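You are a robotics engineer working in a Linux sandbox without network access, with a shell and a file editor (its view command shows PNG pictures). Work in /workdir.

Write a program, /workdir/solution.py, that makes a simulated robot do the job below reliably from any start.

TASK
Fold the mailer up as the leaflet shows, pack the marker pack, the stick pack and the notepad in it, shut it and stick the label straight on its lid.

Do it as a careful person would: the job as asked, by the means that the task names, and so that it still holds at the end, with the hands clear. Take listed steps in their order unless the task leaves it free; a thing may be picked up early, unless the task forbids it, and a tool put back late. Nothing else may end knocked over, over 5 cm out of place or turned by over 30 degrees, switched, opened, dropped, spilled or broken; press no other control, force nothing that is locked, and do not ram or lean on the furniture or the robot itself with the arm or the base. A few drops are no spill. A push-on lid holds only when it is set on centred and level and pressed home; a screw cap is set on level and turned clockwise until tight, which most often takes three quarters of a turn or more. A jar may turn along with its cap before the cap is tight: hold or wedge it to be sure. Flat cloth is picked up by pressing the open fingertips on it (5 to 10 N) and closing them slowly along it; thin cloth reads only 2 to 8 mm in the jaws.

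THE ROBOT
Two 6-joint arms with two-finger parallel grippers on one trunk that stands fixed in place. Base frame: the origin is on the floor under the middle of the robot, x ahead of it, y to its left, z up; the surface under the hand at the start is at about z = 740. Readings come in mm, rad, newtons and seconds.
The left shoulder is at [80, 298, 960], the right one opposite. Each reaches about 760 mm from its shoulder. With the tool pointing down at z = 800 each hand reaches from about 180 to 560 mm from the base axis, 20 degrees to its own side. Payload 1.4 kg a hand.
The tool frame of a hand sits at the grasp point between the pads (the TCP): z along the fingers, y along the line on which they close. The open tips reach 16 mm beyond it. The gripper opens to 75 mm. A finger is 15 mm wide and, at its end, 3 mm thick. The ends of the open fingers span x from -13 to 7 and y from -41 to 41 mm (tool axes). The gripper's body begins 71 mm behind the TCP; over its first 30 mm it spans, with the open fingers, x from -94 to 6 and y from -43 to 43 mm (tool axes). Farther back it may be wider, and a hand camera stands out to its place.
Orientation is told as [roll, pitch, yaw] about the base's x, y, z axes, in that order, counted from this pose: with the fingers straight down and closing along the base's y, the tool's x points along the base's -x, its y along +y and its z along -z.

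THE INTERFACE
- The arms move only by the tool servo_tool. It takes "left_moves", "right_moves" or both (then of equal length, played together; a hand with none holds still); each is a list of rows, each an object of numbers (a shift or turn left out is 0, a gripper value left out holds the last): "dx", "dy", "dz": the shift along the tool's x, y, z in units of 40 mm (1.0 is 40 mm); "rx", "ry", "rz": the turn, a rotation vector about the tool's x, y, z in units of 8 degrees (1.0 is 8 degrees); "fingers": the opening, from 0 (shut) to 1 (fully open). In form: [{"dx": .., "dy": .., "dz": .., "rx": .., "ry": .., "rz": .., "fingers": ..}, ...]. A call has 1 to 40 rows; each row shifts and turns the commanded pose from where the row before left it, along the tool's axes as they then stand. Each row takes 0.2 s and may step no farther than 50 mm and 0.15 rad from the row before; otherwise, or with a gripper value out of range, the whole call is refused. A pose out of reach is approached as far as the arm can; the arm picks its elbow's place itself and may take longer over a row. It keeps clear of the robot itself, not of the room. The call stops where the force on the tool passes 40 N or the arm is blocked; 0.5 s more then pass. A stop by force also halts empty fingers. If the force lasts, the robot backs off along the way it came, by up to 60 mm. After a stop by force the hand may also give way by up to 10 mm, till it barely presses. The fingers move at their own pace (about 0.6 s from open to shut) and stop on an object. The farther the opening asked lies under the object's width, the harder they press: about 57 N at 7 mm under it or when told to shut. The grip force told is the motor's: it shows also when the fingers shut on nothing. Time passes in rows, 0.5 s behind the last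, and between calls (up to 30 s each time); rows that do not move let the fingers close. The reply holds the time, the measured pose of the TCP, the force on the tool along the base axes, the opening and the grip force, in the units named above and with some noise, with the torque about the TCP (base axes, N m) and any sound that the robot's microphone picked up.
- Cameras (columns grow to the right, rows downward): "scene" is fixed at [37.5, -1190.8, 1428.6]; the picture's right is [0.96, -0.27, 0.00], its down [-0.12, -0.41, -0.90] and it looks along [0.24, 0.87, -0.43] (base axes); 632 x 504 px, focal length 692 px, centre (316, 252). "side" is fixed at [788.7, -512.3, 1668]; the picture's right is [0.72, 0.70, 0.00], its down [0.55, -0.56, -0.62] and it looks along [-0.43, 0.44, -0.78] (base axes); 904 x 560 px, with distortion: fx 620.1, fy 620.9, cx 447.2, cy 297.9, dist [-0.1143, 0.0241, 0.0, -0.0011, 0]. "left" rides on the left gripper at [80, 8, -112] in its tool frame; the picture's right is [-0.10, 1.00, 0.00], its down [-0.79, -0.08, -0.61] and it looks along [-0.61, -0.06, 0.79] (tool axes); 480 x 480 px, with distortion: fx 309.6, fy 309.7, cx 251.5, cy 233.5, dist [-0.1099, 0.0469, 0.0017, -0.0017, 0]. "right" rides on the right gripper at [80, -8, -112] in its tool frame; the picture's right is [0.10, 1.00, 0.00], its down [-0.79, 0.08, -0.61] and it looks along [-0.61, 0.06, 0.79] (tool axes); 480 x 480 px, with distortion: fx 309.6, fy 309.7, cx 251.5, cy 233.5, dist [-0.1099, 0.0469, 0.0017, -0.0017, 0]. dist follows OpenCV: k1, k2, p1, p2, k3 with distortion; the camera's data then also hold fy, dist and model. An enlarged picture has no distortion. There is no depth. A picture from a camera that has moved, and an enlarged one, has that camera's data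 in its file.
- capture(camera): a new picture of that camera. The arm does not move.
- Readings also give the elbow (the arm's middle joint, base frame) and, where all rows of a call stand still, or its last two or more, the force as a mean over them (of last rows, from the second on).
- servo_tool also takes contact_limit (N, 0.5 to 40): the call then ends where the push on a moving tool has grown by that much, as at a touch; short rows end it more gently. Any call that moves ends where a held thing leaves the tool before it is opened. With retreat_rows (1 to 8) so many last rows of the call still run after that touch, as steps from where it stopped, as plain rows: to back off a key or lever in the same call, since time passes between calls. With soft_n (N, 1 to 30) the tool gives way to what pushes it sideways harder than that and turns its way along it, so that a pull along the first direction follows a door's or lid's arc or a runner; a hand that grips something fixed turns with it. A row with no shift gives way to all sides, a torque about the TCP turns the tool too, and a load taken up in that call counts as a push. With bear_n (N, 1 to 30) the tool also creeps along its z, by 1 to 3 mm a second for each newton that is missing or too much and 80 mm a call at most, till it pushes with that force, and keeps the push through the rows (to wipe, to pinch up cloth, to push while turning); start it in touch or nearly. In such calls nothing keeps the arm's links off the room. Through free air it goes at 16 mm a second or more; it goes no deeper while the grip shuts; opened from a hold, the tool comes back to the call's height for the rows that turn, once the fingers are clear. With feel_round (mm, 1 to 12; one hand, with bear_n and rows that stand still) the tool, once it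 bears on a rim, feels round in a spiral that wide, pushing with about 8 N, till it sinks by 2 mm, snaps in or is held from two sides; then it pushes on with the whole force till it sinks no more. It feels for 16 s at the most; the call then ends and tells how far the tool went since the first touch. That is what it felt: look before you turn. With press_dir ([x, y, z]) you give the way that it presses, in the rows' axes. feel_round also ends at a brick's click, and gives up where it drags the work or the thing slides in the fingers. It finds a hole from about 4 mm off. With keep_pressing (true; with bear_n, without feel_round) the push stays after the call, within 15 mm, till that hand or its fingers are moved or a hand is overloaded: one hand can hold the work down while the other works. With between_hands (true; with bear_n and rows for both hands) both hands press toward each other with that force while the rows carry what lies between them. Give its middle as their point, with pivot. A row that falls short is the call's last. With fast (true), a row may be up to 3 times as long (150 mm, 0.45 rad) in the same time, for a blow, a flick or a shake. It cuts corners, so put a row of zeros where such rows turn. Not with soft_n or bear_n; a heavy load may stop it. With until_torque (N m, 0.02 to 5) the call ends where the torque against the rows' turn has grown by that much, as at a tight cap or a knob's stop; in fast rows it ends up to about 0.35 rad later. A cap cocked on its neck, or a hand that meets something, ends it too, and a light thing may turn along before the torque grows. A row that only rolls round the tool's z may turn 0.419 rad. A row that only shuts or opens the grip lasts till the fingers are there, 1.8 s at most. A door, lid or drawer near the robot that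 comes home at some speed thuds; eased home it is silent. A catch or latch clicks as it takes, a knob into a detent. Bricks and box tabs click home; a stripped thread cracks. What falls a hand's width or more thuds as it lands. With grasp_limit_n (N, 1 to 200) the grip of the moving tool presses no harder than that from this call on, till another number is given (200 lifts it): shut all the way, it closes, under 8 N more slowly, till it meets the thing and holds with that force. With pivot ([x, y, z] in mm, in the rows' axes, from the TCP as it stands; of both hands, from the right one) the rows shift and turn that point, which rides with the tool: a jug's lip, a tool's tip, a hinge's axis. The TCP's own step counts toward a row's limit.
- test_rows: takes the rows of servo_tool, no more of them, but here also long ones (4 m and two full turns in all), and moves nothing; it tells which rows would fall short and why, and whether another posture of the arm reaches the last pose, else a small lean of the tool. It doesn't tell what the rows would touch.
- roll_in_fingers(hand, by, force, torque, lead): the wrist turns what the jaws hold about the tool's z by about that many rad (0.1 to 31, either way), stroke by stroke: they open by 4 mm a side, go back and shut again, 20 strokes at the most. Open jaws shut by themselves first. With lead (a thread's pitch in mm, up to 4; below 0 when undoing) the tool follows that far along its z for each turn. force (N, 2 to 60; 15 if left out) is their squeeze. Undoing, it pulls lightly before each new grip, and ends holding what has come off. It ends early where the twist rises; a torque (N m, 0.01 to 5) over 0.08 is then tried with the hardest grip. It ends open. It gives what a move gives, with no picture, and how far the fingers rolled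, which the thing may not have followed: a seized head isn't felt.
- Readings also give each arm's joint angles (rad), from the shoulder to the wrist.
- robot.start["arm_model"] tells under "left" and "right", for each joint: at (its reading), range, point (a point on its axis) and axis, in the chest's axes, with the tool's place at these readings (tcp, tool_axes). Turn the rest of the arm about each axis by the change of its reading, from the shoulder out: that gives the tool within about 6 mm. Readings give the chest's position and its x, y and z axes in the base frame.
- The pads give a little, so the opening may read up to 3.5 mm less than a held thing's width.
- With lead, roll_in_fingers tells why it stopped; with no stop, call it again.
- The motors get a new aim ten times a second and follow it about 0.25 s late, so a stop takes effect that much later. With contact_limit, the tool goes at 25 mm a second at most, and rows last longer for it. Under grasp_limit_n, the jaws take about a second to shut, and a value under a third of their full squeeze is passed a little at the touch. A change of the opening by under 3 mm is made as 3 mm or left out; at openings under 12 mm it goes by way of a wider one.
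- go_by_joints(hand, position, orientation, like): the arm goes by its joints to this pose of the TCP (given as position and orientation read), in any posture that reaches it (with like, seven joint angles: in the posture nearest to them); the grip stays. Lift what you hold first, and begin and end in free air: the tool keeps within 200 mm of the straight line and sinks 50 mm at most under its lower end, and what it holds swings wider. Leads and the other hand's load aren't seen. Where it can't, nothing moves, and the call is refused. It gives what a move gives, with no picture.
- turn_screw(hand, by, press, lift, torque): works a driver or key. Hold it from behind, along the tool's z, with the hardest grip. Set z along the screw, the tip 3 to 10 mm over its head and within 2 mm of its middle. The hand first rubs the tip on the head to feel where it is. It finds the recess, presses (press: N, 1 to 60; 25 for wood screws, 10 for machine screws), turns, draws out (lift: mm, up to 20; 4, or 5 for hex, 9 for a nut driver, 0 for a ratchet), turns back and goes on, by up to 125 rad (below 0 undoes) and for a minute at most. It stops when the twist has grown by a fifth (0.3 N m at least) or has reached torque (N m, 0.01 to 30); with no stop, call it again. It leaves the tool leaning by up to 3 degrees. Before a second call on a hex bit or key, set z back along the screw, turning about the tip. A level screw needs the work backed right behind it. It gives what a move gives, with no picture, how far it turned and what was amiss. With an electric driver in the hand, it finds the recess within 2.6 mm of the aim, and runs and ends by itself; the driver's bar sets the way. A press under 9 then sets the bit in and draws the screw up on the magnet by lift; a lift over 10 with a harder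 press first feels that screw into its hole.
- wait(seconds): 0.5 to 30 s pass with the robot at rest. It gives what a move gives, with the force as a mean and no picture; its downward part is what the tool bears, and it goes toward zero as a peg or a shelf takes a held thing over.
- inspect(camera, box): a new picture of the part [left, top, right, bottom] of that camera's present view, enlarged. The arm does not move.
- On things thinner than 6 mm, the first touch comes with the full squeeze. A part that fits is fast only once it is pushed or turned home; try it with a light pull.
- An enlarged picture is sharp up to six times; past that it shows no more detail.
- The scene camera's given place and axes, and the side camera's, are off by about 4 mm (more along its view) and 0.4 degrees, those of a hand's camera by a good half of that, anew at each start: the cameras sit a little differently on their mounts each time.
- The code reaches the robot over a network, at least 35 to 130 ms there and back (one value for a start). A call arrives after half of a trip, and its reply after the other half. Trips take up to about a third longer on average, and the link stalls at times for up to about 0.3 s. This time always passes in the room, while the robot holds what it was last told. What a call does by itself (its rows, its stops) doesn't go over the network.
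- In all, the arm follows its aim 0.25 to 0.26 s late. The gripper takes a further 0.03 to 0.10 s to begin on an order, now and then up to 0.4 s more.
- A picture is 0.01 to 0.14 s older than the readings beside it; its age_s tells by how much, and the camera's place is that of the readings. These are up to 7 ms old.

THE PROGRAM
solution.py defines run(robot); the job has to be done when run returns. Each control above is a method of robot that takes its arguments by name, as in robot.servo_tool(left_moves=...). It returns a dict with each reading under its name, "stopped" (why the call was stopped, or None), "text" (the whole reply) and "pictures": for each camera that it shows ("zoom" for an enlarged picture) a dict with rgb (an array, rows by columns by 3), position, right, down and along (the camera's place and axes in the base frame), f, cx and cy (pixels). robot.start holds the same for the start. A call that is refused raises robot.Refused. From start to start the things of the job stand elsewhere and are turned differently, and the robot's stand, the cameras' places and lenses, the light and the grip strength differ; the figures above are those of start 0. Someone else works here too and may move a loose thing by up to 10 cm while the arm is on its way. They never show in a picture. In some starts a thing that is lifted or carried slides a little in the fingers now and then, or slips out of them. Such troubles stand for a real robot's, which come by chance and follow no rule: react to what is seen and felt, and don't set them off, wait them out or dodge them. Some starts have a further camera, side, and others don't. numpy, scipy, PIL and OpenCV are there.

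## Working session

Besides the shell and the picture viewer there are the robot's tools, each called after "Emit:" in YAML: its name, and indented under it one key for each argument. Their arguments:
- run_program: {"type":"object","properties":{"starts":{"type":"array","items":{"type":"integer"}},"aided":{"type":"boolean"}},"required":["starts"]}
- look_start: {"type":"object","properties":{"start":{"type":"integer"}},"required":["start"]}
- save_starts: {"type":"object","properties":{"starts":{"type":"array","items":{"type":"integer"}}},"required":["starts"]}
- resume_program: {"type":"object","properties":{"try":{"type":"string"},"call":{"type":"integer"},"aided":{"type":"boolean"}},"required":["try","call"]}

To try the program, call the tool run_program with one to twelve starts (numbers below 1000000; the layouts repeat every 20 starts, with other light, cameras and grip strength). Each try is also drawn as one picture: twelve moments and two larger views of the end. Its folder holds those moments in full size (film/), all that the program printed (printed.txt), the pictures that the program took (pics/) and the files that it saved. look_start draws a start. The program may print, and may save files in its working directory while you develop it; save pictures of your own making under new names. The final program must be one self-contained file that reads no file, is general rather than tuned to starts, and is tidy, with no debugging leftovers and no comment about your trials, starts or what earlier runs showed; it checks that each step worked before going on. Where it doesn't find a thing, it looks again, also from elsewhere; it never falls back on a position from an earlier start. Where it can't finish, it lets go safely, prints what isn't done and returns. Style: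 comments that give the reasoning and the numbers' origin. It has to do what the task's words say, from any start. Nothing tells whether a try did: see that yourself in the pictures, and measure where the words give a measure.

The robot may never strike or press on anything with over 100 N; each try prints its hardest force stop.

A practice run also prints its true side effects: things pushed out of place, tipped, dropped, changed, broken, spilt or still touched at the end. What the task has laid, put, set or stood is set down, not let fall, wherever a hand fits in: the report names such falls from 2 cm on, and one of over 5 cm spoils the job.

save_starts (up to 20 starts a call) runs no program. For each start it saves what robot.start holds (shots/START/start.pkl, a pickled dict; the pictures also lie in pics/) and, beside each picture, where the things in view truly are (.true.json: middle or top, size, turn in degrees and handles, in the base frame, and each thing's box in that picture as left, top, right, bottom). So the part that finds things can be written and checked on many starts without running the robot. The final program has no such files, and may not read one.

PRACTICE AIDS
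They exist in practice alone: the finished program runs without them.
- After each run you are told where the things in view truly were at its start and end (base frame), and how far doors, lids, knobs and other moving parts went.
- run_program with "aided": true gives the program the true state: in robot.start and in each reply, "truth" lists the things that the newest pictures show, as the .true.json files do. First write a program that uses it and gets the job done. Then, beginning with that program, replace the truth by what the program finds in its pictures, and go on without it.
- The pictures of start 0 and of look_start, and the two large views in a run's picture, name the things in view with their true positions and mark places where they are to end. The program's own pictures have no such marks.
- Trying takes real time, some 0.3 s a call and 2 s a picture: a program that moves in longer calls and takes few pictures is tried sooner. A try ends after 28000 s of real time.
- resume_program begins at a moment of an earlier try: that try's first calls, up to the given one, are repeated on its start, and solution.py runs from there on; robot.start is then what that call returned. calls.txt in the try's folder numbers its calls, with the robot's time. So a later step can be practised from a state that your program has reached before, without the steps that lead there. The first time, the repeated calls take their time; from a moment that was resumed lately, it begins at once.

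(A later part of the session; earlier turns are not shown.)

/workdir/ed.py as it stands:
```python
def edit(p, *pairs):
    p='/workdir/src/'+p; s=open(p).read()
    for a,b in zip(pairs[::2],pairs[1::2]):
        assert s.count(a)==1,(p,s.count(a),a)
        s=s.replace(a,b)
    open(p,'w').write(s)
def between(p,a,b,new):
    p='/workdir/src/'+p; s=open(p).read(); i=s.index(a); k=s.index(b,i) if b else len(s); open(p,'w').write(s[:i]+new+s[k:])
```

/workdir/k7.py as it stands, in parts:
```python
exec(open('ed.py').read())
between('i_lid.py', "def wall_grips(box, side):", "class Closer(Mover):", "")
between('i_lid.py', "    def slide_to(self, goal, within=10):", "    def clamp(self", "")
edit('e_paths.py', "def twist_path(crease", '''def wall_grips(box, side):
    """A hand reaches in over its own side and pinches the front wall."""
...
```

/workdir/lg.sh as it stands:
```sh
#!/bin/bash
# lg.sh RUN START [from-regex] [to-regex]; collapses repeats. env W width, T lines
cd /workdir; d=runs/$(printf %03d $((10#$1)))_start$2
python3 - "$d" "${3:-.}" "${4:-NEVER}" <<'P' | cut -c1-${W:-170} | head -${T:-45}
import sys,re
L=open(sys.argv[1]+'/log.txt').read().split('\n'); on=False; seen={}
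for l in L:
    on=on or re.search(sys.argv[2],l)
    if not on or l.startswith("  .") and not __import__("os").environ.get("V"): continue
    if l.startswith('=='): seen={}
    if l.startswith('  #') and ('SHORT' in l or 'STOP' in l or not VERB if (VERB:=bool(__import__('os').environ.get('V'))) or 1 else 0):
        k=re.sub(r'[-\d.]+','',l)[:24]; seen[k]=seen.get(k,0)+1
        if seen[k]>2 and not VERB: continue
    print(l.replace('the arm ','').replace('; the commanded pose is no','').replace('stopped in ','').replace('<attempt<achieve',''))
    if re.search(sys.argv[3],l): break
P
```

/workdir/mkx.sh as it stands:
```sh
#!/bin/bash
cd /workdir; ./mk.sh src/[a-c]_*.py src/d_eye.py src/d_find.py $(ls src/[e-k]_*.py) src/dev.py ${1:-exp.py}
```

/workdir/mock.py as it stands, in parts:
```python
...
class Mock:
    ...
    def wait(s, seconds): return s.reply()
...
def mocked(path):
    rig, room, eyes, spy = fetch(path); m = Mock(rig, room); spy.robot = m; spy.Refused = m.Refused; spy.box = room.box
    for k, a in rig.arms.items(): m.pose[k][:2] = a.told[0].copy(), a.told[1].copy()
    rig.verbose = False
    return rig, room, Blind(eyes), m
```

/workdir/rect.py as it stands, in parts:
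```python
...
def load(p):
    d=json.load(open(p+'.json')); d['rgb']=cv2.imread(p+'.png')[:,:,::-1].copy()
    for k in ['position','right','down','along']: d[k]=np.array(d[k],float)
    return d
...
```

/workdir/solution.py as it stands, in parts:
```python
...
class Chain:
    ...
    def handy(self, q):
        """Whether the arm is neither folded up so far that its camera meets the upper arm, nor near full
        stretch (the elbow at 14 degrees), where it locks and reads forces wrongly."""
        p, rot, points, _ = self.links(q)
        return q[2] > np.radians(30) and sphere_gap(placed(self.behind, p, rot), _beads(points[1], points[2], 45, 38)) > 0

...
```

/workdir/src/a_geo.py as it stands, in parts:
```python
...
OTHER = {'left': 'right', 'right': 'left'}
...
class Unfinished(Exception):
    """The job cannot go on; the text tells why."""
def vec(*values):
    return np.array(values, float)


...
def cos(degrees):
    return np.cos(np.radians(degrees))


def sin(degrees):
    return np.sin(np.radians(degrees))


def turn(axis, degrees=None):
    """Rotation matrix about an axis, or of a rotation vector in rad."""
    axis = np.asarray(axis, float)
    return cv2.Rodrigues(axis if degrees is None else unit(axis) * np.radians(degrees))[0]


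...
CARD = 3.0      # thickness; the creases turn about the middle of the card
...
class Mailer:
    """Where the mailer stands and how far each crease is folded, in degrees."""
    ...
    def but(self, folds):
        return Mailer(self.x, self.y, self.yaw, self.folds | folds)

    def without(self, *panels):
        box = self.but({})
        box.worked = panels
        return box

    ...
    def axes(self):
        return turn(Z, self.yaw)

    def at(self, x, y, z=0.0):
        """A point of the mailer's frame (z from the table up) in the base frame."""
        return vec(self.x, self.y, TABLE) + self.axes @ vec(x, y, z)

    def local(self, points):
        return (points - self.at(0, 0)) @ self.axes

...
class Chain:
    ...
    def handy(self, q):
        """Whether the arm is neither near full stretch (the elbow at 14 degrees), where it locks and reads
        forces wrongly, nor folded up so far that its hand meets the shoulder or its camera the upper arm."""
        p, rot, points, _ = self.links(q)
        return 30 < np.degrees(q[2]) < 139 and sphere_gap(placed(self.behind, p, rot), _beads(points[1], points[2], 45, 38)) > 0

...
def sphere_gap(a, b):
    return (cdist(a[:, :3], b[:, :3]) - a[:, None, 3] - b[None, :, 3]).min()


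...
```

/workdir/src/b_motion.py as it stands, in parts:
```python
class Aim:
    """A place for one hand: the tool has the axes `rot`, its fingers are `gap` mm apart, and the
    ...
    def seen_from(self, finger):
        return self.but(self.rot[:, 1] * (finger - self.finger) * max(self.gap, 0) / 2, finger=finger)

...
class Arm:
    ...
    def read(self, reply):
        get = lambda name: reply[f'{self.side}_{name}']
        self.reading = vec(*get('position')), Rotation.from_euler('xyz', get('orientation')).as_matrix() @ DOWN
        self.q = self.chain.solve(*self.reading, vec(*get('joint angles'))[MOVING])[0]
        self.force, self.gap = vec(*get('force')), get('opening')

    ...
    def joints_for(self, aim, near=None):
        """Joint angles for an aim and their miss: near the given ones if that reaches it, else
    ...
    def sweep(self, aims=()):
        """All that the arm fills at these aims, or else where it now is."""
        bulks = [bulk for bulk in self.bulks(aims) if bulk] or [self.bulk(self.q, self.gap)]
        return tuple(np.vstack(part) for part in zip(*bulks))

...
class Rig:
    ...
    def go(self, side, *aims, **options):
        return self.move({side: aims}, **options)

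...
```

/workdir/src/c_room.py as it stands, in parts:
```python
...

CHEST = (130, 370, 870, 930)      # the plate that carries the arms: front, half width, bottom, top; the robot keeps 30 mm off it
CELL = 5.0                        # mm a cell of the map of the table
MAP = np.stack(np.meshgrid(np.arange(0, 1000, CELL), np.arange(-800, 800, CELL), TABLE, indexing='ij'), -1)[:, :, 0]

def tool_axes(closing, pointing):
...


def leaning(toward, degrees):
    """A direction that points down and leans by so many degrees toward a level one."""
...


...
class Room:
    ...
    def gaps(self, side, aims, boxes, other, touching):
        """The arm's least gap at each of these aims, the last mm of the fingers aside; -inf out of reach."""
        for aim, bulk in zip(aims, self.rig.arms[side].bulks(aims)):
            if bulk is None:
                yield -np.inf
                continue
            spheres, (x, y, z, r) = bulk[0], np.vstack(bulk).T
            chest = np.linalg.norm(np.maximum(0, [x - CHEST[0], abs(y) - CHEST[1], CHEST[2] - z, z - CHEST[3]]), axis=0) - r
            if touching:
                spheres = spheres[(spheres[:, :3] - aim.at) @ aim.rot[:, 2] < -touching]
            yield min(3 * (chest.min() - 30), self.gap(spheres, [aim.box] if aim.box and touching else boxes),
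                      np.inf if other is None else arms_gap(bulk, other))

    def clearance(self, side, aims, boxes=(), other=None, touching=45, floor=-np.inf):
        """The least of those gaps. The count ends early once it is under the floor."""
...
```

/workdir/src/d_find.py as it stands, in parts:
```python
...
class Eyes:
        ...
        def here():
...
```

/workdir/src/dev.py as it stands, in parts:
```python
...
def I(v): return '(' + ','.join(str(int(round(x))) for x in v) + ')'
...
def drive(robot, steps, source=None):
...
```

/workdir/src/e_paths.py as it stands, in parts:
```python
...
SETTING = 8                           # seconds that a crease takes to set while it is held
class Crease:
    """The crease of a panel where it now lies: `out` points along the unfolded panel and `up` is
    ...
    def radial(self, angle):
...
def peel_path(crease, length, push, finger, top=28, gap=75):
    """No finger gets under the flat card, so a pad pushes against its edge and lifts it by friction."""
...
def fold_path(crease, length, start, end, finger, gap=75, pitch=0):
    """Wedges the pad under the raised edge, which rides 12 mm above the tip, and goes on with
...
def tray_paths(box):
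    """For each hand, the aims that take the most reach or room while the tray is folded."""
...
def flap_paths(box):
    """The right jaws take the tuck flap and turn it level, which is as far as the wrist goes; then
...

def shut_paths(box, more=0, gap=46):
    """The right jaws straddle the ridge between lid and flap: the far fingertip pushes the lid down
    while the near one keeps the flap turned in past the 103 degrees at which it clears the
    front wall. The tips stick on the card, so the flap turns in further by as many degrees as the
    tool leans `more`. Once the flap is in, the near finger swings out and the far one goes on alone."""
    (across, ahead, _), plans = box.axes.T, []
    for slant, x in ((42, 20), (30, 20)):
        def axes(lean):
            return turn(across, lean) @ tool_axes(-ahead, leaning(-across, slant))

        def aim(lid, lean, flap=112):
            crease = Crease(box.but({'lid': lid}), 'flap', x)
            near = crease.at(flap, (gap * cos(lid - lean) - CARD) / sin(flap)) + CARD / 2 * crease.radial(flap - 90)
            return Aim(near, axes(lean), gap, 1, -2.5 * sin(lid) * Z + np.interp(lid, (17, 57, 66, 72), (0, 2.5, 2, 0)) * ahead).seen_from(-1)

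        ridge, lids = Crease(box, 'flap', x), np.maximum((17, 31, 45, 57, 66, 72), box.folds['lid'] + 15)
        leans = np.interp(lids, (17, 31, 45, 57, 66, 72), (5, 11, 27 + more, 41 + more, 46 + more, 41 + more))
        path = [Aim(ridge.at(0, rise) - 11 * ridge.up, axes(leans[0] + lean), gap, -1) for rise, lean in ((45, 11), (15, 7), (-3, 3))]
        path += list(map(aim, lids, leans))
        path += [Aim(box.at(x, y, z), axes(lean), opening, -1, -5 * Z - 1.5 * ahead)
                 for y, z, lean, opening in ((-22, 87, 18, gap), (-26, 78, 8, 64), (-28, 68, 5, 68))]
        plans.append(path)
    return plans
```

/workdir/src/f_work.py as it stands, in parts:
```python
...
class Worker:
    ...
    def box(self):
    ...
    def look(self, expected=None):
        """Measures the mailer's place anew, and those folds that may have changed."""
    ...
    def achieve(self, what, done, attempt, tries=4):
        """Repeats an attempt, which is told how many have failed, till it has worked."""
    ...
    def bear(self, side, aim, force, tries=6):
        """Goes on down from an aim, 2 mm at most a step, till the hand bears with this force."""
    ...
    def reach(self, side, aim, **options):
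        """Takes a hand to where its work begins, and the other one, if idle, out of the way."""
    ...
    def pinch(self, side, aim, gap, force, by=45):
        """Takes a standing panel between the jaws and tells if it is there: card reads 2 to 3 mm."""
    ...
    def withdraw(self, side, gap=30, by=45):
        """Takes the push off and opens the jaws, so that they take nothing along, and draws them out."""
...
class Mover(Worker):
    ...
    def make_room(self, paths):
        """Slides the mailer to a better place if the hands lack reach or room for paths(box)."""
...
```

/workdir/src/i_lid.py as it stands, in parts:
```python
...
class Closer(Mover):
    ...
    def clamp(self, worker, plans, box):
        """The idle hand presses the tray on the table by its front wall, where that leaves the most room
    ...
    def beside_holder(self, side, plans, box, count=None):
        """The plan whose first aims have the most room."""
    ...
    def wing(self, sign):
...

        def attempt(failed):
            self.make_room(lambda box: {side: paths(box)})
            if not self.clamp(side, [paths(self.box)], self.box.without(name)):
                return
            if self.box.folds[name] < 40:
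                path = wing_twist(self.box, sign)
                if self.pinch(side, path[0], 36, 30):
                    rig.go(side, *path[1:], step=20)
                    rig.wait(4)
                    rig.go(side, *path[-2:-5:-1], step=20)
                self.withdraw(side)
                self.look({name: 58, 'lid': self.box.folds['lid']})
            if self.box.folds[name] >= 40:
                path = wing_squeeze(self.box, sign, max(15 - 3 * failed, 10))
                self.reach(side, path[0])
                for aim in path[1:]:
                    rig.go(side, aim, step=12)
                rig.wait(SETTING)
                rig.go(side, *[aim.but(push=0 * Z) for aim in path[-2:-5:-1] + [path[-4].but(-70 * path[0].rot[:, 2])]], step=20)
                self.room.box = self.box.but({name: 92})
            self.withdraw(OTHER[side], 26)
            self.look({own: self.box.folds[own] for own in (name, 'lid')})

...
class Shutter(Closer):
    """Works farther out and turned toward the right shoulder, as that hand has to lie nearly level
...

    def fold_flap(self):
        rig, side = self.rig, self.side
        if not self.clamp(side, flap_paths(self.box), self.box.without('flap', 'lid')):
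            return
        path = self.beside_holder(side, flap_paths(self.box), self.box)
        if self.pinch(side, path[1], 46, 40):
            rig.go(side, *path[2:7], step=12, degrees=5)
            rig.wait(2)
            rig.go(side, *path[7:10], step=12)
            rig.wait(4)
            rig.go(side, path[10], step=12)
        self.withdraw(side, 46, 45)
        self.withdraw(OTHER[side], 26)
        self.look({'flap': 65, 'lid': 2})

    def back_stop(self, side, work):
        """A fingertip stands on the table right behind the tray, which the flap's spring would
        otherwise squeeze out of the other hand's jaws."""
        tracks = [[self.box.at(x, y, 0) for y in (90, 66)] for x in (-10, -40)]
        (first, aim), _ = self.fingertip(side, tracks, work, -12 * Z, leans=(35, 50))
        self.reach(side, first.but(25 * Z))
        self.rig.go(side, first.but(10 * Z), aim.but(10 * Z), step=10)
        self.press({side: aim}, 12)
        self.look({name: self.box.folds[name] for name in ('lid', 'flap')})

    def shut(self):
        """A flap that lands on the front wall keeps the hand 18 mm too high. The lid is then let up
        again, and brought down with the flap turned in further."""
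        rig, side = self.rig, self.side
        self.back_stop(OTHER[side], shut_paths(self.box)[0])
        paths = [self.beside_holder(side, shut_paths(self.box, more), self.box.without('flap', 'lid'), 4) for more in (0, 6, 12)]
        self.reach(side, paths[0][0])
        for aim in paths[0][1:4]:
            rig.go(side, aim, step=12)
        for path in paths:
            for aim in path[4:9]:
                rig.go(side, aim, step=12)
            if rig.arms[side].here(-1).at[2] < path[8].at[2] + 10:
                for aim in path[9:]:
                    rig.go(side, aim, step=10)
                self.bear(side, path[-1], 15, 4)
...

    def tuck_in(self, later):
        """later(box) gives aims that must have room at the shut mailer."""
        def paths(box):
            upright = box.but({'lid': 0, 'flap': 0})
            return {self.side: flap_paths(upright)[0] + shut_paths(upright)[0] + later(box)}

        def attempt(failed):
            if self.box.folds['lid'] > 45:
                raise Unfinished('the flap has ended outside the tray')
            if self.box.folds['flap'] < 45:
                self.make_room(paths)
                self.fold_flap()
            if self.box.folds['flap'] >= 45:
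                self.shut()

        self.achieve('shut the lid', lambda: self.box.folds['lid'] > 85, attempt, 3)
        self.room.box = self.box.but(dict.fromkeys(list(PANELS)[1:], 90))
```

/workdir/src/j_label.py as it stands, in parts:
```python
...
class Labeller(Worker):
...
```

```bash
cd /workdir && export OMP_NUM_THREADS=1 OPENBLAS_NUM_THREADS=1 && python3 - <<'E'
exec(open('ed.py').read())
edit('a_geo.py',"return 30 < np.degrees(q[2]) < 139 and sphere_gap(","return q[2] > np.radians(30) and sphere_gap(")
E
cat > q4.py <<'E'
exec(open('mock.py').read())
import ast
rig,room,eyes,m=mocked('101_start30/cp_w+'); S=Shutter(rig,room,eyes); L=Labeller(rig,room,eyes)
def meas(ch,q):
    p,rot=ch.pose(q); c=p+rot@vec(-44,0,-100); return '%d@%d'%(np.linalg.norm((c-ch.points[0])[:2]),c[2])
def q3(side,aims):
    q=None; out=[]
    for a in aims:
        q,miss=rig.arms[side].joints_for(a,q); out.append(meas(rig.arms[side].chain,q))
    return sorted(out)[:2]
ch=rig.arms['left'].chain
print('fail',[meas(ch,np.radians(q)) for q in [(-47,6,145,30,88,74),(-47,0,142,38,88,72),(-33,27,134,48,72,26),(-41,20,137,53,66,34),(37,16,141,49,114,-45),(63,32,114,36,86,-28)]])
print('probe',sorted(meas(ch,r[0]) for r in pickle.load(open('v/R.pkl','rb'))))
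b=Mailer(445,13,-75,room.box.folds)
print('flap',q3('right',flap_paths(b)[0]),'shut',q3('right',shut_paths(b)[0]))
for pose in ((385,15,-90),(380,90,-90),(350,135,-97)):
    b0=Mailer(*pose)
    print(pose,[q3(side,p) for side,p in tray_paths(b0).items()],' front',q3('left',peel_path(Crease(b0, 'front', -32), 64, 15, -1, gap=36)+fold_path(Crease(b0, 'front', -80), 64, 12, 130, -1, 45)))
for pose in ((445,13,-75),(430,20,-76),(450,65,-76)):
 room.box=Mailer(*pose,room.box.folds).but({'flap':65,'lid':2}); box=room.box; across,ahead,_=box.axes.T
 other=rig.arms['right'].sweep(shut_paths(box)[0])
 for x in (15,-10):
  for side_lean,back in ((20,16),(32,22),(42,22),(42,30),(52,30)):
   row=[]
   for f in (1,-1):
    rot=tool_axes(-f*ahead, sin(side_lean)*across*cos(back)-sin(back)*ahead-cos(side_lean)*cos(back)*Z)
    aim=Aim(box.at(x,70,75*abs(rot[2,1])),rot,75,f,-12*Z).seen_from(-f)
    row.append('%4.0f/%4.0f'%(max(-99,room.clearance('left',[aim],[box])),max(-99,room.clearance('left',[aim],[],other))))
   print(pose,x,side_lean,back,'z',int(75*abs(rot[2,1])),*row)
E
python3 q4.py
```

```text
fail ['216@897', '218@927', '210@863', '195@889', '186@890', '341@874']
probe ['114@959', '122@959', '128@980', '141@980', '143@959', '143@980', '144@980', '151@959', '152@959', '158@959', '166@980', '168@959', '181@959', '202@980', '205@910', '205@910', '214@865', '225@910', '228@865', '229@844', '229@844', '230@844', '230@889', '231@889', '237@889']
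flap ['375@941', '399@945'] shut ['362@909', '370@907']
(385, 15, -90) [['294@904', '295@892'], ['316@886', '320@846']]  front ['297@867', '305@867']
(380, 90, -90) [['272@891', '277@902'], ['323@846', '336@847']]  front ['232@867', '241@867']
(350, 135, -97) [['263@890', '275@900'], ['273@847', '300@848']]  front ['166@868', '178@868']
(445, 13, -75) 15 20 16 z 19  -99/ -99  -99/ -99
(445, 13, -75) 15 32 22 z 23  -99/ -99  -99/ -99
(445, 13, -75) 15 42 22 z 20  -99/ -99  -99/ -99
(445, 13, -75) 15 42 30 z 27  -99/ -99  -99/ -99
(445, 13, -75) 15 52 30 z 23  -99/ -99  -99/ -99
(445, 13, -75) -10 20 16 z 19  -99/ -99  -99/ -99
(445, 13, -75) -10 32 22 z 23  -99/ -99  -99/ -99
(445, 13, -75) -10 42 22 z 20  -99/ -99  -99/ -99
(445, 13, -75) -10 42 30 z 27  -99/ -99  -99/ -99
(445, 13, -75) -10 52 30 z 23  -99/ -99  -99/ -99
(430, 20, -76) 15 20 16 z 19  -99/ -99  -99/ -99
(430, 20, -76) 15 32 22 z 23  -99/ -99  -99/ -99
(430, 20, -76) 15 42 22 z 20  -99/ -99  -99/ -99
(430, 20, -76) 15 42 30 z 27  -99/ -99  -99/ -99
(430, 20, -76) 15 52 30 z 23  -99/ -99  -99/ -99
(430, 20, -76) -10 20 16 z 19  -99/ -99  -99/ -99
(430, 20, -76) -10 32 22 z 23    2/   2  -99/ -99
(430, 20, -76) -10 42 22 z 20  -12/ -12    7/  22
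(430, 20, -76) -10 42 30 z 27  -99/ -99  -99/ -99
(430, 20, -76) -10 52 30 z 23  -99/ -99  -99/ -99
(450, 65, -76) 15 20 16 z 19  -99/ -99  -99/ -99
(450, 65, -76) 15 32 22 z 23  -99/ -99  -99/ -99
(450, 65, -76) 15 42 22 z 20  -12/ -12  -99/ -99
(450, 65, -76) 15 42 30 z 27  -99/ -99  -99/ -99
(450, 65, -76) 15 52 30 z 23  -99/ -99  -99/ -99
(450, 65, -76) -10 20 16 z 19    0/  16  -99/ -99
(450, 65, -76) -10 32 22 z 23  -99/ -99  -99/ -99
(450, 65, -76) -10 42 22 z 20  -99/ -99  -99/ -99
(450, 65, -76) -10 42 30 z 27  -99/ -99  -99/ -99
(450, 65, -76) -10 52 30 z 23  -99/ -99  -99/ -99
```

```bash
cd /workdir && export OMP_NUM_THREADS=1 OPENBLAS_NUM_THREADS=1
python3 - <<'E'
exec(open('ed.py').read())
edit('a_geo.py','''        """Whether the arm is neither near full stretch (the elbow at 14 degrees), where it locks and reads
        forces wrongly, nor folded up so far that its hand meets the shoulder or its camera the upper arm."""''','''        """Whether the arm is neither folded up so far that its camera meets the upper arm, nor near full
        stretch (the elbow at 14 degrees), where it locks and reads forces wrongly."""''')
edit('c_room.py',"the robot keeps 30 mm off it\n","the robot keeps 30 mm off it\nSHOULDER = 232                    # how far it keeps the middle of a gripper's body from the foot of that arm\n",
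'''            if touching:
''','''            body = aim.tcp + aim.rot @ vec(-44, 0, -100)
            shoulder = np.linalg.norm(body - (*self.rig.arms[side].true.points[0, :2], min(body[2], 900)))
            if touching:
''',"yield min(3 * (chest.min() - 30), self.gap","yield min(3 * (chest.min() - 30), shoulder - SHOULDER, self.gap")
between('e_paths.py',"def shut_paths",None,'''def shut_paths(box, more=0):
    """The right jaws straddle the ridge between lid and flap: the far fingertip pushes the lid down
    while the near one keeps the flap turned in past the 103 degrees at which it clears the
    front wall, by so many `more`. The flap's spring would squeeze the tray out of the jaws, so the far
    tip moves toward the hinge early on, where it bears harder. Once the flap is in, the near finger
    swings out and the far one goes on alone."""
    (across, ahead, _), plans = box.axes.T, []
    for slant, x in ((42, 20), (30, 20)):
        def axes(lean):
            return turn(across, lean) @ tool_axes(-ahead, leaning(-across, slant))

        def aim(lid, lean, gap):
            crease, flap = Crease(box.but({'lid': lid}), 'flap', x), 112 + more * (lid > 20)
            near = crease.at(flap, (gap * cos(lid - lean) - CARD) / sin(flap)) + CARD / 2 * crease.radial(flap - 90)
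            return Aim(near, axes(lean), gap, 1, -2.5 * sin(lid) * Z).seen_from(-1)

        ridge, ahead_by = Crease(box, 'flap', x), max(box.folds['lid'] - 2, 0)
        path = [Aim(ridge.at(0, rise) - 11 * ridge.up, axes(lean + ahead_by), 46, -1) for rise, lean in ((45, 16), (15, 12), (-3, 8))]
        for lid, lean, gap in ((17, 5, 46), (22, -2, 50), (29, -7, 57), (42, 7, 57), (54, 20, 57), (64, 29, 57)):
            late = max(0, min(ahead_by + 17, 54) - lid)     # a lid that hangs forward is taken where it is
            path.append(aim(lid + late, lean + late, gap))
        path += [Aim(box.at(x, y, z), axes(lean), opening, -1, -5 * Z - 1.5 * ahead)
                 for y, z, lean, opening in ((-4, 94, 20, 57), (-7, 85, 8, 75), (-10, 68, 5, 75))]
        plans.append(path)
    return plans
''')
between('i_lid.py',"    def fold_flap(self):","    def tuck_in",'''    def fold_flap(self):
        rig, side = self.rig, self.side
        path = self.beside_holder(side, flap_paths(self.box), self.box)
        if self.pinch(side, path[1], 46, 40):
            rig.go(side, *path[2:7], step=12, degrees=5)
            rig.wait(2)
            rig.go(side, *path[7:10], step=12)
            rig.wait(4)
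            rig.go(side, path[10], step=12)
        self.withdraw(side, 46, 45)
        self.look({'flap': 65, 'lid': 2})

    def shut(self):
        """A flap that lands on the front wall keeps the hand 18 mm too high. The lid is then let up
        again, and brought down with the flap turned in further."""
        rig, side = self.rig, self.side
        paths = [self.beside_holder(side, shut_paths(self.box, more), self.box.without('flap', 'lid'), 4) for more in (0, 5, 10)]
        self.reach(side, paths[0][0])
        for aim in paths[0][1:4]:
            rig.go(side, aim, step=12)
        self.withdraw(OTHER[side], 26, 70)
        rig.go(side, paths[0][4], step=12)
        for path in paths:
            for aim in path[5:10]:
                rig.go(side, aim, step=12)
            if rig.arms[side].here(-1).at[2] < path[9].at[2] + 10:
                break
            rig.go(side, *path[8:5:-1], step=12)
        else:
            self.withdraw(side, 70, 70)
            return self.look({'lid': 25, 'flap': 65})
        for aim in path[10:]:
            rig.go(side, aim, step=8)
        self.bear(side, path[-1], 15, 4)
        rig.wait(SETTING)
        rig.go(side, path[-1].but(10 * Z, push=0 * Z), path[-1].but(90 * Z, push=0 * Z), step=15)
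        self.room.box = self.box.but({'flap': 90})
        self.look({'lid': 90})

''')
between('i_lid.py',"        def attempt(failed):\n            if self.box.folds['lid'] > 45","        self.achieve('shut the lid'",'''        def attempt(failed):
            if self.box.folds['lid'] > 45:
                raise Unfinished('the flap has ended outside the tray')
            if self.box.folds['lid'] < 15:
                self.make_room(paths)
            if self.clamp(self.side, (flap_paths if self.box.folds['flap'] < 45 else shut_paths)(self.box), self.box.without('flap', 'lid')):
                if self.box.folds['flap'] < 45:
                    self.fold_flap()
                if self.box.folds['flap'] >= 45:
                    self.shut()
                else:
                    self.withdraw(OTHER[self.side], 26)

''')
E
cat > q4.py <<'E'
exec(open('mock.py').read())
rig,room,eyes,m=mocked('101_start30/cp_w+'); S=Shutter(rig,room,eyes); L=Labeller(rig,room,eyes)
for pose in ((445,13,-75),(430,20,-76),(450,65,-76)):
  b=Mailer(*pose,room.box.folds).but({'flap':65,'lid':2})
  for p in shut_paths(b): print(pose,[int(max(-99,g)) for g in room.gaps('right',p,[],None,45)])
p=shut_paths(b)[0]
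for a in p: print(I(b.local(a.at)),I(b.local(a.seen_from(1).at)), end='; ')
E
python3 q4.py; cat > exp.py <<'E'
def run(robot):
    drive(robot, ['shut'], '101_start30/cp_w+')
E
./mkx.sh
```

```text
(445, 13, -75) [175, 147, 130, 105, 94, 80, 66, 52, 41, 37, 36, 26]
(445, 13, -75) [176, 157, 129, 138, 127, 106, 99, 85, 75, 71, 68, 54]
(430, 20, -76) [175, 147, 130, 105, 94, 80, 69, 59, 53, 48, 49, 41]
(430, 20, -76) [192, 175, 152, 138, 127, 112, 102, 92, 86, 80, 77, 65]
(450, 65, -76) [154, 134, -99, 109, 99, 84, 70, 54, 42, 39, 37, 27]
(450, 65, -76) [-99, -99, -99, 118, -99, -99, 104, 88, 77, 74, 71, 58]
(20,69,237) (20,25,224); (20,70,207) (20,25,197); (20,71,189) (20,25,182); (20,37,163) (20,-9,159); (20,33,150) (20,-17,151); (20,30,134) (20,-27,140); (20,15,124) (20,-42,118); (20,4,113) (20,-50,94); (20,-3,102) (20,-53,74); (20,-4,94) (20,-58,75); (20,-7,85) (20,-81,75); (20,-10,68) (20,-85,61); built
```

Emit:
resume_program:
  try: "101_start30"
  call: 837
  aided: true

```text
start 30: the program ran to its end; ended at 1573 s after 73 calls; force stops 4, the hardest at 53 N; side effects: none; picture: runs/103_start30/film.png
truly, at the start (base frame, mm): mailer middle [316.0, 62.0, 741.0], turned -89.0 degrees; marker pack middle [381.0, 367.0, 750.0], turned 177.0 degrees; mailer inside top [320.0, 62.0, 743.0], turned -89.0 degrees; stick pack middle [303.0, 461.0, 750.0], turned 122.0 degrees; notepad middle [573.0, 278.0, 749.0], turned -10.0 degrees; label middle [529.0, -198.0, 815.0], turned -88.0 degrees; mailer right front ear middle [224.0, -69.0, 741.0], turned to -0.0 degrees (shut 90.0, open 0.0); mailer right outer wall middle [319.0, -74.0, 741.0], turned to 0.0 degrees (shut 90.0, open 0.0); mailer front wall middle [220.0,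 59.0, 741.0], turned to 0.0 degrees (shut 90.0, open 0.0); mailer right wall top middle [320.0, -110.0, 741.0], turned to 0.0 degrees (shut 90.0, open 0.0); mailer left inner wall middle [311.0, 269.0, 741.0], turned to 0.0 degrees (shut 90.0, open 0.0); mailer right inner wall middle [321.0, -145.0, 741.0], turned to 0.0 degrees (shut 90.0, open 0.0); mailer left wall top middle [312.0, 234.0, 741.0], turned to 0.0 degrees (shut 90.0, open 0.0); mailer right back ear middle [414.0, -65.0, 741.0], turned to 0.0 degrees (shut 90.0, open 0.0); mailer back wall middle [413.0, 64.0, 741.0], turned to -0.0 degrees (shut 90.0, open 0.0); mailer left outer wall middle [313.0, 198.0, 741.0], turned to 0.0 degrees (shut 90.0, open 0.0)
truly, at the end (base frame, mm): mailer middle [447.0, 9.0, 741.0], turned -77.0 degrees; marker pack middle [478.0, 18.0, 753.0], turned 102.0 degrees; mailer inside top [451.0, 10.0, 743.0], turned -77.0 degrees; stick pack middle [427.0, 8.0, 753.0], turned 104.0 degrees; notepad middle [446.0, 12.0, 773.0], turned -78.0 degrees; label middle [529.0, -198.0, 815.0], turned -88.0 degrees; mailer left wall top middle [425.0, 106.0, 807.0], turned to 88.5 degrees (shut 90.0, open 0.0); mailer left back ear middle [459.0, 114.0, 772.0], turned to 89.6 degrees (shut 90.0, open 0.0); mailer left outer wall middle [424.0, 110.0, 774.0], turned to 89.6 degrees (shut 90.0, open 0.0); mailer left lid wing middle [427.0, 97.0, 780.0], turned to 93.4 degrees (shut 90.0, open 0.0); mailer left inner wall middle [426.0, 103.0, 775.0], turned to 90.9 degrees (shut 90.0, open 0.0); mailer left front ear middle [390.0, 98.0, 773.0], turned to 89.6 degrees (shut 90.0, open 0.0); mailer lid middle [447.0, 9.0, 804.0], turned to 91.0 degrees (shut 90.0, open 0.0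); mailer front wall middle [384.0, -6.0, 774.0], turned to 89.3 degrees (shut 90.0, open 0.0); mailer tuck flap middle [387.0, -5.0, 773.0], turned to 88.6 degrees (shut 90.0, open 0.0); mailer back wall middle [509.0, 23.0, 774.0], turned to 91.1 degrees (shut 90.0, open 0.0)
truly, parts that move: mailer right front ear turns from 90 (shut) to 0 (open) degrees: -0 at the start, -30.3 to 158.4 on the way, 89.6 at the end; mailer right outer wall turns from 90 (shut) to 0 (open) degrees: 0 at the start, 0 to 90.5 on the way, 89.6 at the end; mailer front wall turns from 90 (shut) to 0 (open) degrees: 0 at the start, 0 to 147.6 on the way, 89.3 at the end; mailer right wall top turns from 90 (shut) to 0 (open) degrees: 0 at the start, -0.2 to 93.7 on the way, 92.7 at the end; mailer left inner wall turns from 90 (shut) to 0 (open) degrees: 0 at the start, 0 to 110.2 on the way, 90.9 at the end; mailer right inner wall turns from 90 (shut) to 0 (open) degrees: 0 at the start, 0 to 129.3 on the way, 86.6 at the end; mailer left wall top turns from 90 (shut) to 0 (open) degrees: 0 at the start, 0 to 93.9 on the way, 88.5 at the end; mailer right back ear turns from 90 (shut) to 0 (open) degrees: 0 at the start, 0 to 157.8 on the way, 89.6 at the end
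```

```bash
cd /workdir; V=1 T=34 W=150 ./lg.sh 103 30 "look3.*flap="
```

```text
 #882 look3 [447,14,-75] e(-2,0)+0.3 sh0.81 flap=64-1 lid=2+1
  .#883 travel r(19,63,235) e(-1,-2,-2) F(-1,-5,-2) o46    > 
  .#884 shut r(16,68,210) e(-4,1,3) F(0,-7,0) o46    > lid=8 flap=71
  .#885 shut r(13,66,197) e(-7,-2,8) F(1,-5,5) o46    > lid=16 flap=77
  .#886 shut r(-5,32,187) e(-25,-3,25) F(1,0,17) o46    > lid=18 flap=76
  .#887 withdraw l(-58,-65,42) e(-1,2,-4) F(2,0,-3) o26    > at=(449,16,-76,0) lid=15 flap=106 wing-=93
  .#888 withdraw l(-110,-64,90) e(-2,2,-3) F(2,3,-1) o26    > flap=107
  .#889 shut r(13,35,154) e(-7,2,5) F(-2,-6,2) o50    > lid=19 flap=111
  .#890 shut r(13,31,138) e(-7,1,4) F(0,-4,4) o58    > at=(449,15,-76,0) lid=26 flap=110
  .#891 shut r(16,6,121) e(-4,-10,-3) F(1,2,4) o56    > at=(444,11,-76,0) lid=46 flap=108
  .#892 shut r(18,-6,106) e(-2,-10,-7) F(-1,1,2) o56    > at=(445,9,-77,0) lid=61 flap=107
  .#893 shut r(19,-10,95) e(-1,-7,-7) F(-1,2,1) o56    > at=(449,9,-76,0) lid=70 flap=103
  .#894 shut r(20,-10,87) e(0,-6,-7) F(-1,-2,3) o56    > at=(451,10,-76,0) lid=76 flap=101
  .#895 shut r(22,-12,79) e(2,-5,-6) F(-1,-2,2) o74    > at=(449,10,-77,0) lid=82 flap=96
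  .#896 shut r(20,-19,66) e(0,-9,-2) F(3,-4,12) o74    > at=(447,9,-77,0) front=89 lid=91 flap=89
  .#897 bear r(22,-19,66) e(2,-9,-4) F(0,1,10) o74    > 
  .#898 bear r(23,-21,64) e(3,-11,-6) F(1,0,16) o74    > 
  .#899 bear r(22,-21,64) e(2,-11,-6) F(2,-2,15) o74    > 
  .#900 bear r(22,-21,64) e(2,-11,-6) F(1,-2,15) o74    > 
  .#902 shut r(19,-12,156) e(-1,-2,-2) F(0,0,-2) o74    > 
  .#903 travel l(-149,61,160) e(1,5,-1) F(0,-4,0) o26    > 
  .#906 travel r(-55,-100,202) e(2,-3,-1) F(-4,4,1) o74    > 
 #910 look4 [447,9,-77] e(-1,1)-0.1 sh0.91 lid=91+0
== shut done, call 910, 276s real, cpu 8, clock 1573
```

```bash
cd /workdir && for d in runs/101_start{21,22,23,26,29,30,34,38} runs/096_start{20,21,25,31,32,33,34}; do echo -n "${d:5} "; grep -B3 -A12 -m1 " shut r(" $d/log.txt | grep "look3\| shut r(" | head -5 | sed -E 's/.*look3.* (e\([^)]*\)).*(flap=[^ ]* lid=[^ ]*).*/\1 \2/; s/.*shut r\([^)]*\) e(\([^)]*\)) F\([^,]*,[^,]*,([^)]*)\) o[0-9]* +> (at=[^ ]* )?/\1F\2 /; s/(front|wing.|back|inner.|top.)=[0-9]*//g; s/lid=/L/; s/flap=/f/' | tr '\n' '|'; echo; done
```

```text
101_start21 e(-2,2) f65+0 L2+1|(-1,-2,2)F3 L8 f74|(-5,-1,7)F5 L10 f99|(-6,1,3)F4 L14 f117 |(-5,1,4)F5 L27|
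101_start22 e(1,1) f64-1 L2+1|(-1,1,3)F-1 L8 f73|(-4,3,9)F5 L12 f75|(-7,1,4)F0 L15 f114 |(-3,-3,1)F4 L31 f111|
101_start23 e(1,1) f65+0 L2+1|(-3,2,3)F0 L8 f73|(-6,0,9)F5 L12 f89|(-8,-1,6)F5 L15 f112|(-5,-1,4)F4 L29 f112|
101_start26 e(-1,2) f65-0 L2+1|(-2,-2,-1)F2 L9 f75|(-4,-4,1)F4 L7 f104|(-5,1,0)F1 L15 f118|(-4,-4,0)F4 L30 f113|
101_start29 e(0,1) f64-1 L2+2|(-2,-2,-1)F1 L9 f79|(-4,-5,0)F2 L6 f107|(-6,0,1)F5 L16 f117|(-3,-4,-2)F4 L32 f114|
101_start30 e(-1,1) f64-1 L2+2|(-4,0,2)F0 L8 f73|(-5,-2,4)F3 L10 f99|(-7,0,3)F4 L16 f113|(-4,-4,0)F2 L32 f110|
101_start34 e(-3,3) f64+3 L2+1|(-3,-1,4)F2 L8 f71|(-7,0,8)F7 L11 f92|(-8,0,4)F4 L14 f115|(-5,0,3)F4 L28|
101_start38 e(-3,1) f65+0 L2+1|(-1,2,2)F1 L7 f72|(-4,2,8)F4 L13 f83|(-9,4,7)F6 f110|(-5,1,2)F6 L29 f113|
096_start20 e(-2,-1) f63-1 L4+1|(-4,1,-3)F3 L11 f77|(-5,-4,-5)F1 L5 f108|(-6,3,-3)F1 L14 f118 |(-4,1,-4)F5 L30|
096_start21 e(-2,2) f64-0 L2+1|(-2,1,4)F-1 L8 f71|(-5,0,9)F6 L11 f92|(-8,-1,6)F4 L14 f113|(-6,0,6)F5 L27|
096_start25 e(-3,0) f64-0 L2+1|(-3,0,2)F1 L8 f75|(-6,0,4)F4 L9 f101|(-7,1,2)F4 L14 f115|(-6,1,1)F5 L28|
096_start31 e(-2,0) f64+0 L2+1|(-2,-3,-1)F3 L9 f76|(-3,-4,2)F4 L10 f102|(-5,0,1)F4 L15 f114|(-3,0,1)F4 L29 f114|
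096_start32 e(0,4) f64-1 L2+2|(-3,0,1)F3 L8 f72|(-7,-2,6)F4 L12 f92|(-8,0,2)F5 L13 f116|(-6,0,2)F4 L27|
096_start33 e(0,1) f64-1 L4+1|(-2,-3,-5)F1 L10 f84|(-4,-7,-6)F1 L5 f109|(-5,-1,-3)F5 L16 f118 |(-3,0,-3)F5 L30|
096_start34 e(-2,3) f64+2 L2+1|(-1,-1,2)F0 L9 f72|(-5,0,9)F6 L12 f89|(-6,0,4)F5 L14 f114|(-4,1,3)F4 L27 f117 |
```

```bash
cd /workdir && python3 - <<'E'
exec(open('ed.py').read())
edit('e_paths.py',"112 + more * (lid > 20)","np.interp(lid, (22, 42), (112, 116 + more))",
"path = [Aim(ridge.at(0, rise) - 11 * ridge.up, axes(lean + ahead_by), 46, -1) for rise, lean in ((45, 16), (15, 12), (-3, 8))]",
"path = [Aim(ridge.at(0, rise) - 6 * ridge.up, axes(lean + ahead_by), 46, -1, -push * Z)\n                for rise, lean, push in ((45, 16, 0), (15, 12, 1), (-3, 8, 2))]")
E
./mkx.sh
```

```text
built
```

Emit:
resume_program:
  try: "101_start30"
  call: 837
  aided: true

```text
start 30: the program ran to its end; ended at 1573 s after 73 calls; force stops 0; side effects: none; picture: runs/104_start30/film.png
truly, at the start (base frame, mm): mailer middle [316.0, 62.0, 741.0], turned -89.0 degrees; marker pack middle [381.0, 367.0, 750.0], turned 177.0 degrees; mailer inside top [320.0, 62.0, 743.0], turned -89.0 degrees; stick pack middle [303.0, 461.0, 750.0], turned 122.0 degrees; notepad middle [573.0, 278.0, 749.0], turned -10.0 degrees; label middle [529.0, -198.0, 815.0], turned -88.0 degrees; mailer right front ear middle [224.0, -69.0, 741.0], turned to -0.0 degrees (shut 90.0, open 0.0); mailer right outer wall middle [319.0, -74.0, 741.0], turned to 0.0 degrees (shut 90.0, open 0.0); mailer front wall middle [220.0, 59.0, 741.0], turned to 0.0 degrees (shut 90.0, open 0.0); mailer right wall top middle [320.0, -110.0, 741.0], turned to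 0.0 degrees (shut 90.0, open 0.0); mailer left inner wall middle [311.0, 269.0, 741.0], turned to 0.0 degrees (shut 90.0, open 0.0); mailer right inner wall middle [321.0, -145.0, 741.0], turned to 0.0 degrees (shut 90.0, open 0.0); mailer left wall top middle [312.0, 234.0, 741.0], turned to 0.0 degrees (shut 90.0, open 0.0); mailer right back ear middle [414.0, -65.0, 741.0], turned to 0.0 degrees (shut 90.0, open 0.0); mailer back wall middle [413.0, 64.0, 741.0], turned to -0.0 degrees (shut 90.0, open 0.0); mailer left outer wall middle [313.0, 198.0, 741.0], turned to 0.0 degrees (shut 90.0, open 0.0)
truly, at the end (base frame, mm): mailer middle [435.0, 8.0, 741.0], turned -77.0 degrees; marker pack middle [466.0, 17.0, 753.0], turned 102.0 degrees; stick pack middle [415.0, 7.0, 753.0], turned 104.0 degrees; notepad middle [434.0, 10.0, 773.0], turned -78.0 degrees; label middle [529.0, -198.0, 815.0], turned -88.0 degrees; mailer left wall top middle [413.0, 105.0, 807.0], turned to 88.4 degrees (shut 90.0, open 0.0); mailer left outer wall middle [412.0, 109.0, 774.0], turned to 89.6 degrees (shut 90.0, open 0.0); mailer left lid wing middle [415.0, 96.0, 780.0], turned to 93.4 degrees (shut 90.0, open 0.0); mailer left inner wall middle [414.0, 102.0, 775.0], turned to 91.0 degrees (shut 90.0, open 0.0); mailer left front ear middle [378.0, 97.0, 773.0], turned to 89.6 degrees (shut 90.0, open 0.0); mailer lid middle [435.0, 8.0, 804.0], turned to 91.0 degrees (shut 90.0, open 0.0); mailer front wall middle [372.0, -7.0, 774.0], turned to 89.3 degrees (shut 90.0, open 0.0); mailer tuck flap middle [375.0, -6.0, 773.0], turned to 88.6 degrees (shut 90.0, open 0.0); mailer back wall middle [497.0, 22.0, 774.0], turned to 91.1 degrees (shut 90.0, open 0.0);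 mailer right wall top middle [458.0, -90.0, 806.0], turned to 92.7 degrees (shut 90.0, open 0.0); mailer right front ear middle [423.0, -98.0, 773.0], turned to 89.6 degrees (shut 90.0, open 0.0)
truly, parts that move: mailer right front ear turns from 90 (shut) to 0 (open) degrees: -0 at the start, -0 to 89.6 on the way, 89.6 at the end; mailer right outer wall turns from 90 (shut) to 0 (open) degrees: 0 at the start, 0 to 89.6 on the way, 89.6 at the end; mailer front wall turns from 90 (shut) to 0 (open) degrees: 0 at the start, 0 to 91 on the way, 89.3 at the end; mailer right wall top turns from 90 (shut) to 0 (open) degrees: 0 at the start, 0 to 92.8 on the way, 92.7 at the end; mailer left inner wall turns from 90 (shut) to 0 (open) degrees: 0 at the start, 0 to 91 on the way, 91 at the end; mailer right inner wall turns from 90 (shut) to 0 (open) degrees: 0 at the start, 0 to 86.6 on the way, 86.6 at the end; mailer left wall top turns from 90 (shut) to 0 (open) degrees: 0 at the start, 0 to 88.8 on the way, 88.4 at the end; mailer right back ear turns from 90 (shut) to 0 (open) degrees: 0 at the start, 0 to 89.6 on the way, 89.6 at the end
```

```bash
cd /workdir && V=1 T=15 W=130 ./lg.sh 104 30 "look3.*flap="; grep -B22 -A3 -m1 "STOP" runs/101_start23/log.txt | cut -c1-150 | tail -16;  grep -B9 -A1 -m1 "STOP" runs/101_start30/log.txt | cut -c1-150
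```

```text
 #882 look3 [445,13,-75] e(-2,1)-0.0 sh0.83 flap=64-1 lid=2+1
  .#883 travel r(19,57,234) e(-1,-3,-2) F(1,-7,-3) o46    > 
  .#884 shut r(20,58,205) e(0,-3,-2) F(1,-6,0) o46    > lid=8 flap=82
  .#885 shut r(18,59,188) e(-2,-3,-1) F(1,-7,2) o46    > lid=9 flap=105
  .#886 shut r(16,36,164) e(-4,2,2) F(1,-1,0) o47    > lid=15 flap=116 wing+=96
  .#887 withdraw l(-55,-63,45) e(1,4,-2) F(-1,0,-3) o26    > lid=13 flap=115
  .#888 withdraw l(-111,-65,88) e(-2,1,-6) F(2,1,-2) o26    > 
  .#889 shut r(16,39,153) e(-4,6,4) F(0,-3,3) o50    > lid=16 flap=118 wing+=95
  .#890 shut r(14,32,135) e(-6,2,3) F(0,5,5) o56    > at=(444,13,-75,0) lid=23 flap=121
  .#891 shut r(16,11,121) e(-4,-6,-1) F(0,3,4) o56    > at=(440,11,-76,0) lid=41 flap=119
  .#892 shut r(18,-2,105) e(-2,-9,-6) F(0,1,2) o56    > at=(438,9,-76,0) lid=57 flap=118
  .#893 shut r(18,-6,95) e(-2,-6,-5) F(0,1,2) o56    > at=(441,10,-76,0) lid=67 flap=117
  .#894 shut r(19,-9,88) e(-1,-5,-6) F(-1,-2,5) o56    > at=(443,11,-76,0) lid=74 flap=106
  .#895 shut r(21,-11,79) e(1,-4,-6) F(0,-3,3) o75    > at=(438,9,-77,0) front=89 lid=81 flap=97
  .#896 shut r(20,-19,66) e(0,-9,-2) F(2,-5,13) o75    > at=(435,8,-77,0) lid=91 flap=89
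  .#566 travel l(-338,211,79) e(4,8,1) F(-1,-8,0) o74    > 
 #568 marker pack seen (679,352,62) err (30,18,-1) z10 t0
  .#569 travel l(-352,232,56) e(3,3,1) F(0,-6,0) o0    > 
  .#577 touch left 22.8
  .#578 nudge l(-342,161,11) e(7,-19,-12) F(0,6,-1) o0    > 
  .#579 nudge l(-338,160,48) e(4,-1,-3) F(0,-1,-2) o0    > 
  .#580 travel l(-341,35,294) e(0,12,1) F(-1,5,1) o0    > 
 #582 marker pack seen (653,340,62) err (5,7,-2) z10 t0
  .#583 travel l(-340,213,81) e(2,8,3) F(-1,-6,0) o75    > 
 #585 marker pack seen (674,357,62) err (26,24,-1) z10 t0
  .#586 travel l(-357,229,57) e(3,6,2) F(0,-4,3) o0    > 
  .#587 touch left 50.3
  #588 STOP: stopped in row 4 (left hand): the force on the tool passed its limit at 40 N (the readings are from 
  #588 nudge l(-360,234,57) e(-7,60,6) F(1,-18,0) o0    > 
  #589 STOP: stopped in row 3 (left hand): the force on the tool passed its limit at 40 N (the readings are from 
  #589 nudge l(-359,211,34) e(0,-23,-63) F(-1,2,-2) o0  IK1  > 
  .#570 seat l(-95,25,14) e(5,-9,-6) F(6,-2,24) o20    > at=(367,57,-86,0) backE+=93 top-=83 inner-=84
  .#571 seat l(-97,30,27) e(3,-4,-2) F(5,4,-9) o12    > at=(366,57,-85,1) backE+=94 outer-=90 top-=70 inner-=108
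  .#573 bear l(-99,29,21) e(2,-5,-6) F(5,4,0) o10    > at=(367,58,-86,0) backE+=93 top-=69 inner-=110
  .#574 bear l(-100,27,19) e(0,-7,-6) F(8,0,11) o10    > at=(366,58,-86,0) top-=70
  .#575 bear l(-100,24,15) e(0,-10,-8) F(5,-1,20) o10    > top-=76 inner-=104
  .#576 bear l(-101,23,13) e(-1,-11,-8) F(4,0,24) o10   heard: click, click > top-=81 inner-=100
  .#577 bear l(-101,22,11) e(-1,-12,-8) F(2,-7,24) o10    > inner-=99
  .#578 bear l(-102,23,10) e(-1,-11,-7) F(4,-10,34) o10    > top-=83 inner-=98
  .#579 seat l(-99,22,10) e(1,-12,-8) F(4,-6,30) o16    > top-=89 inner-=91
  #580 STOP: stopped in row 1 (left hand): the force on the tool passed its limit at 41 N (the readings are from 
  .#581 after_stop r(103,35,21) e(4,-11,-9) F(0,-6,18) o2    > at=(367,58,-86,0) backE+=92 inner-=90
```

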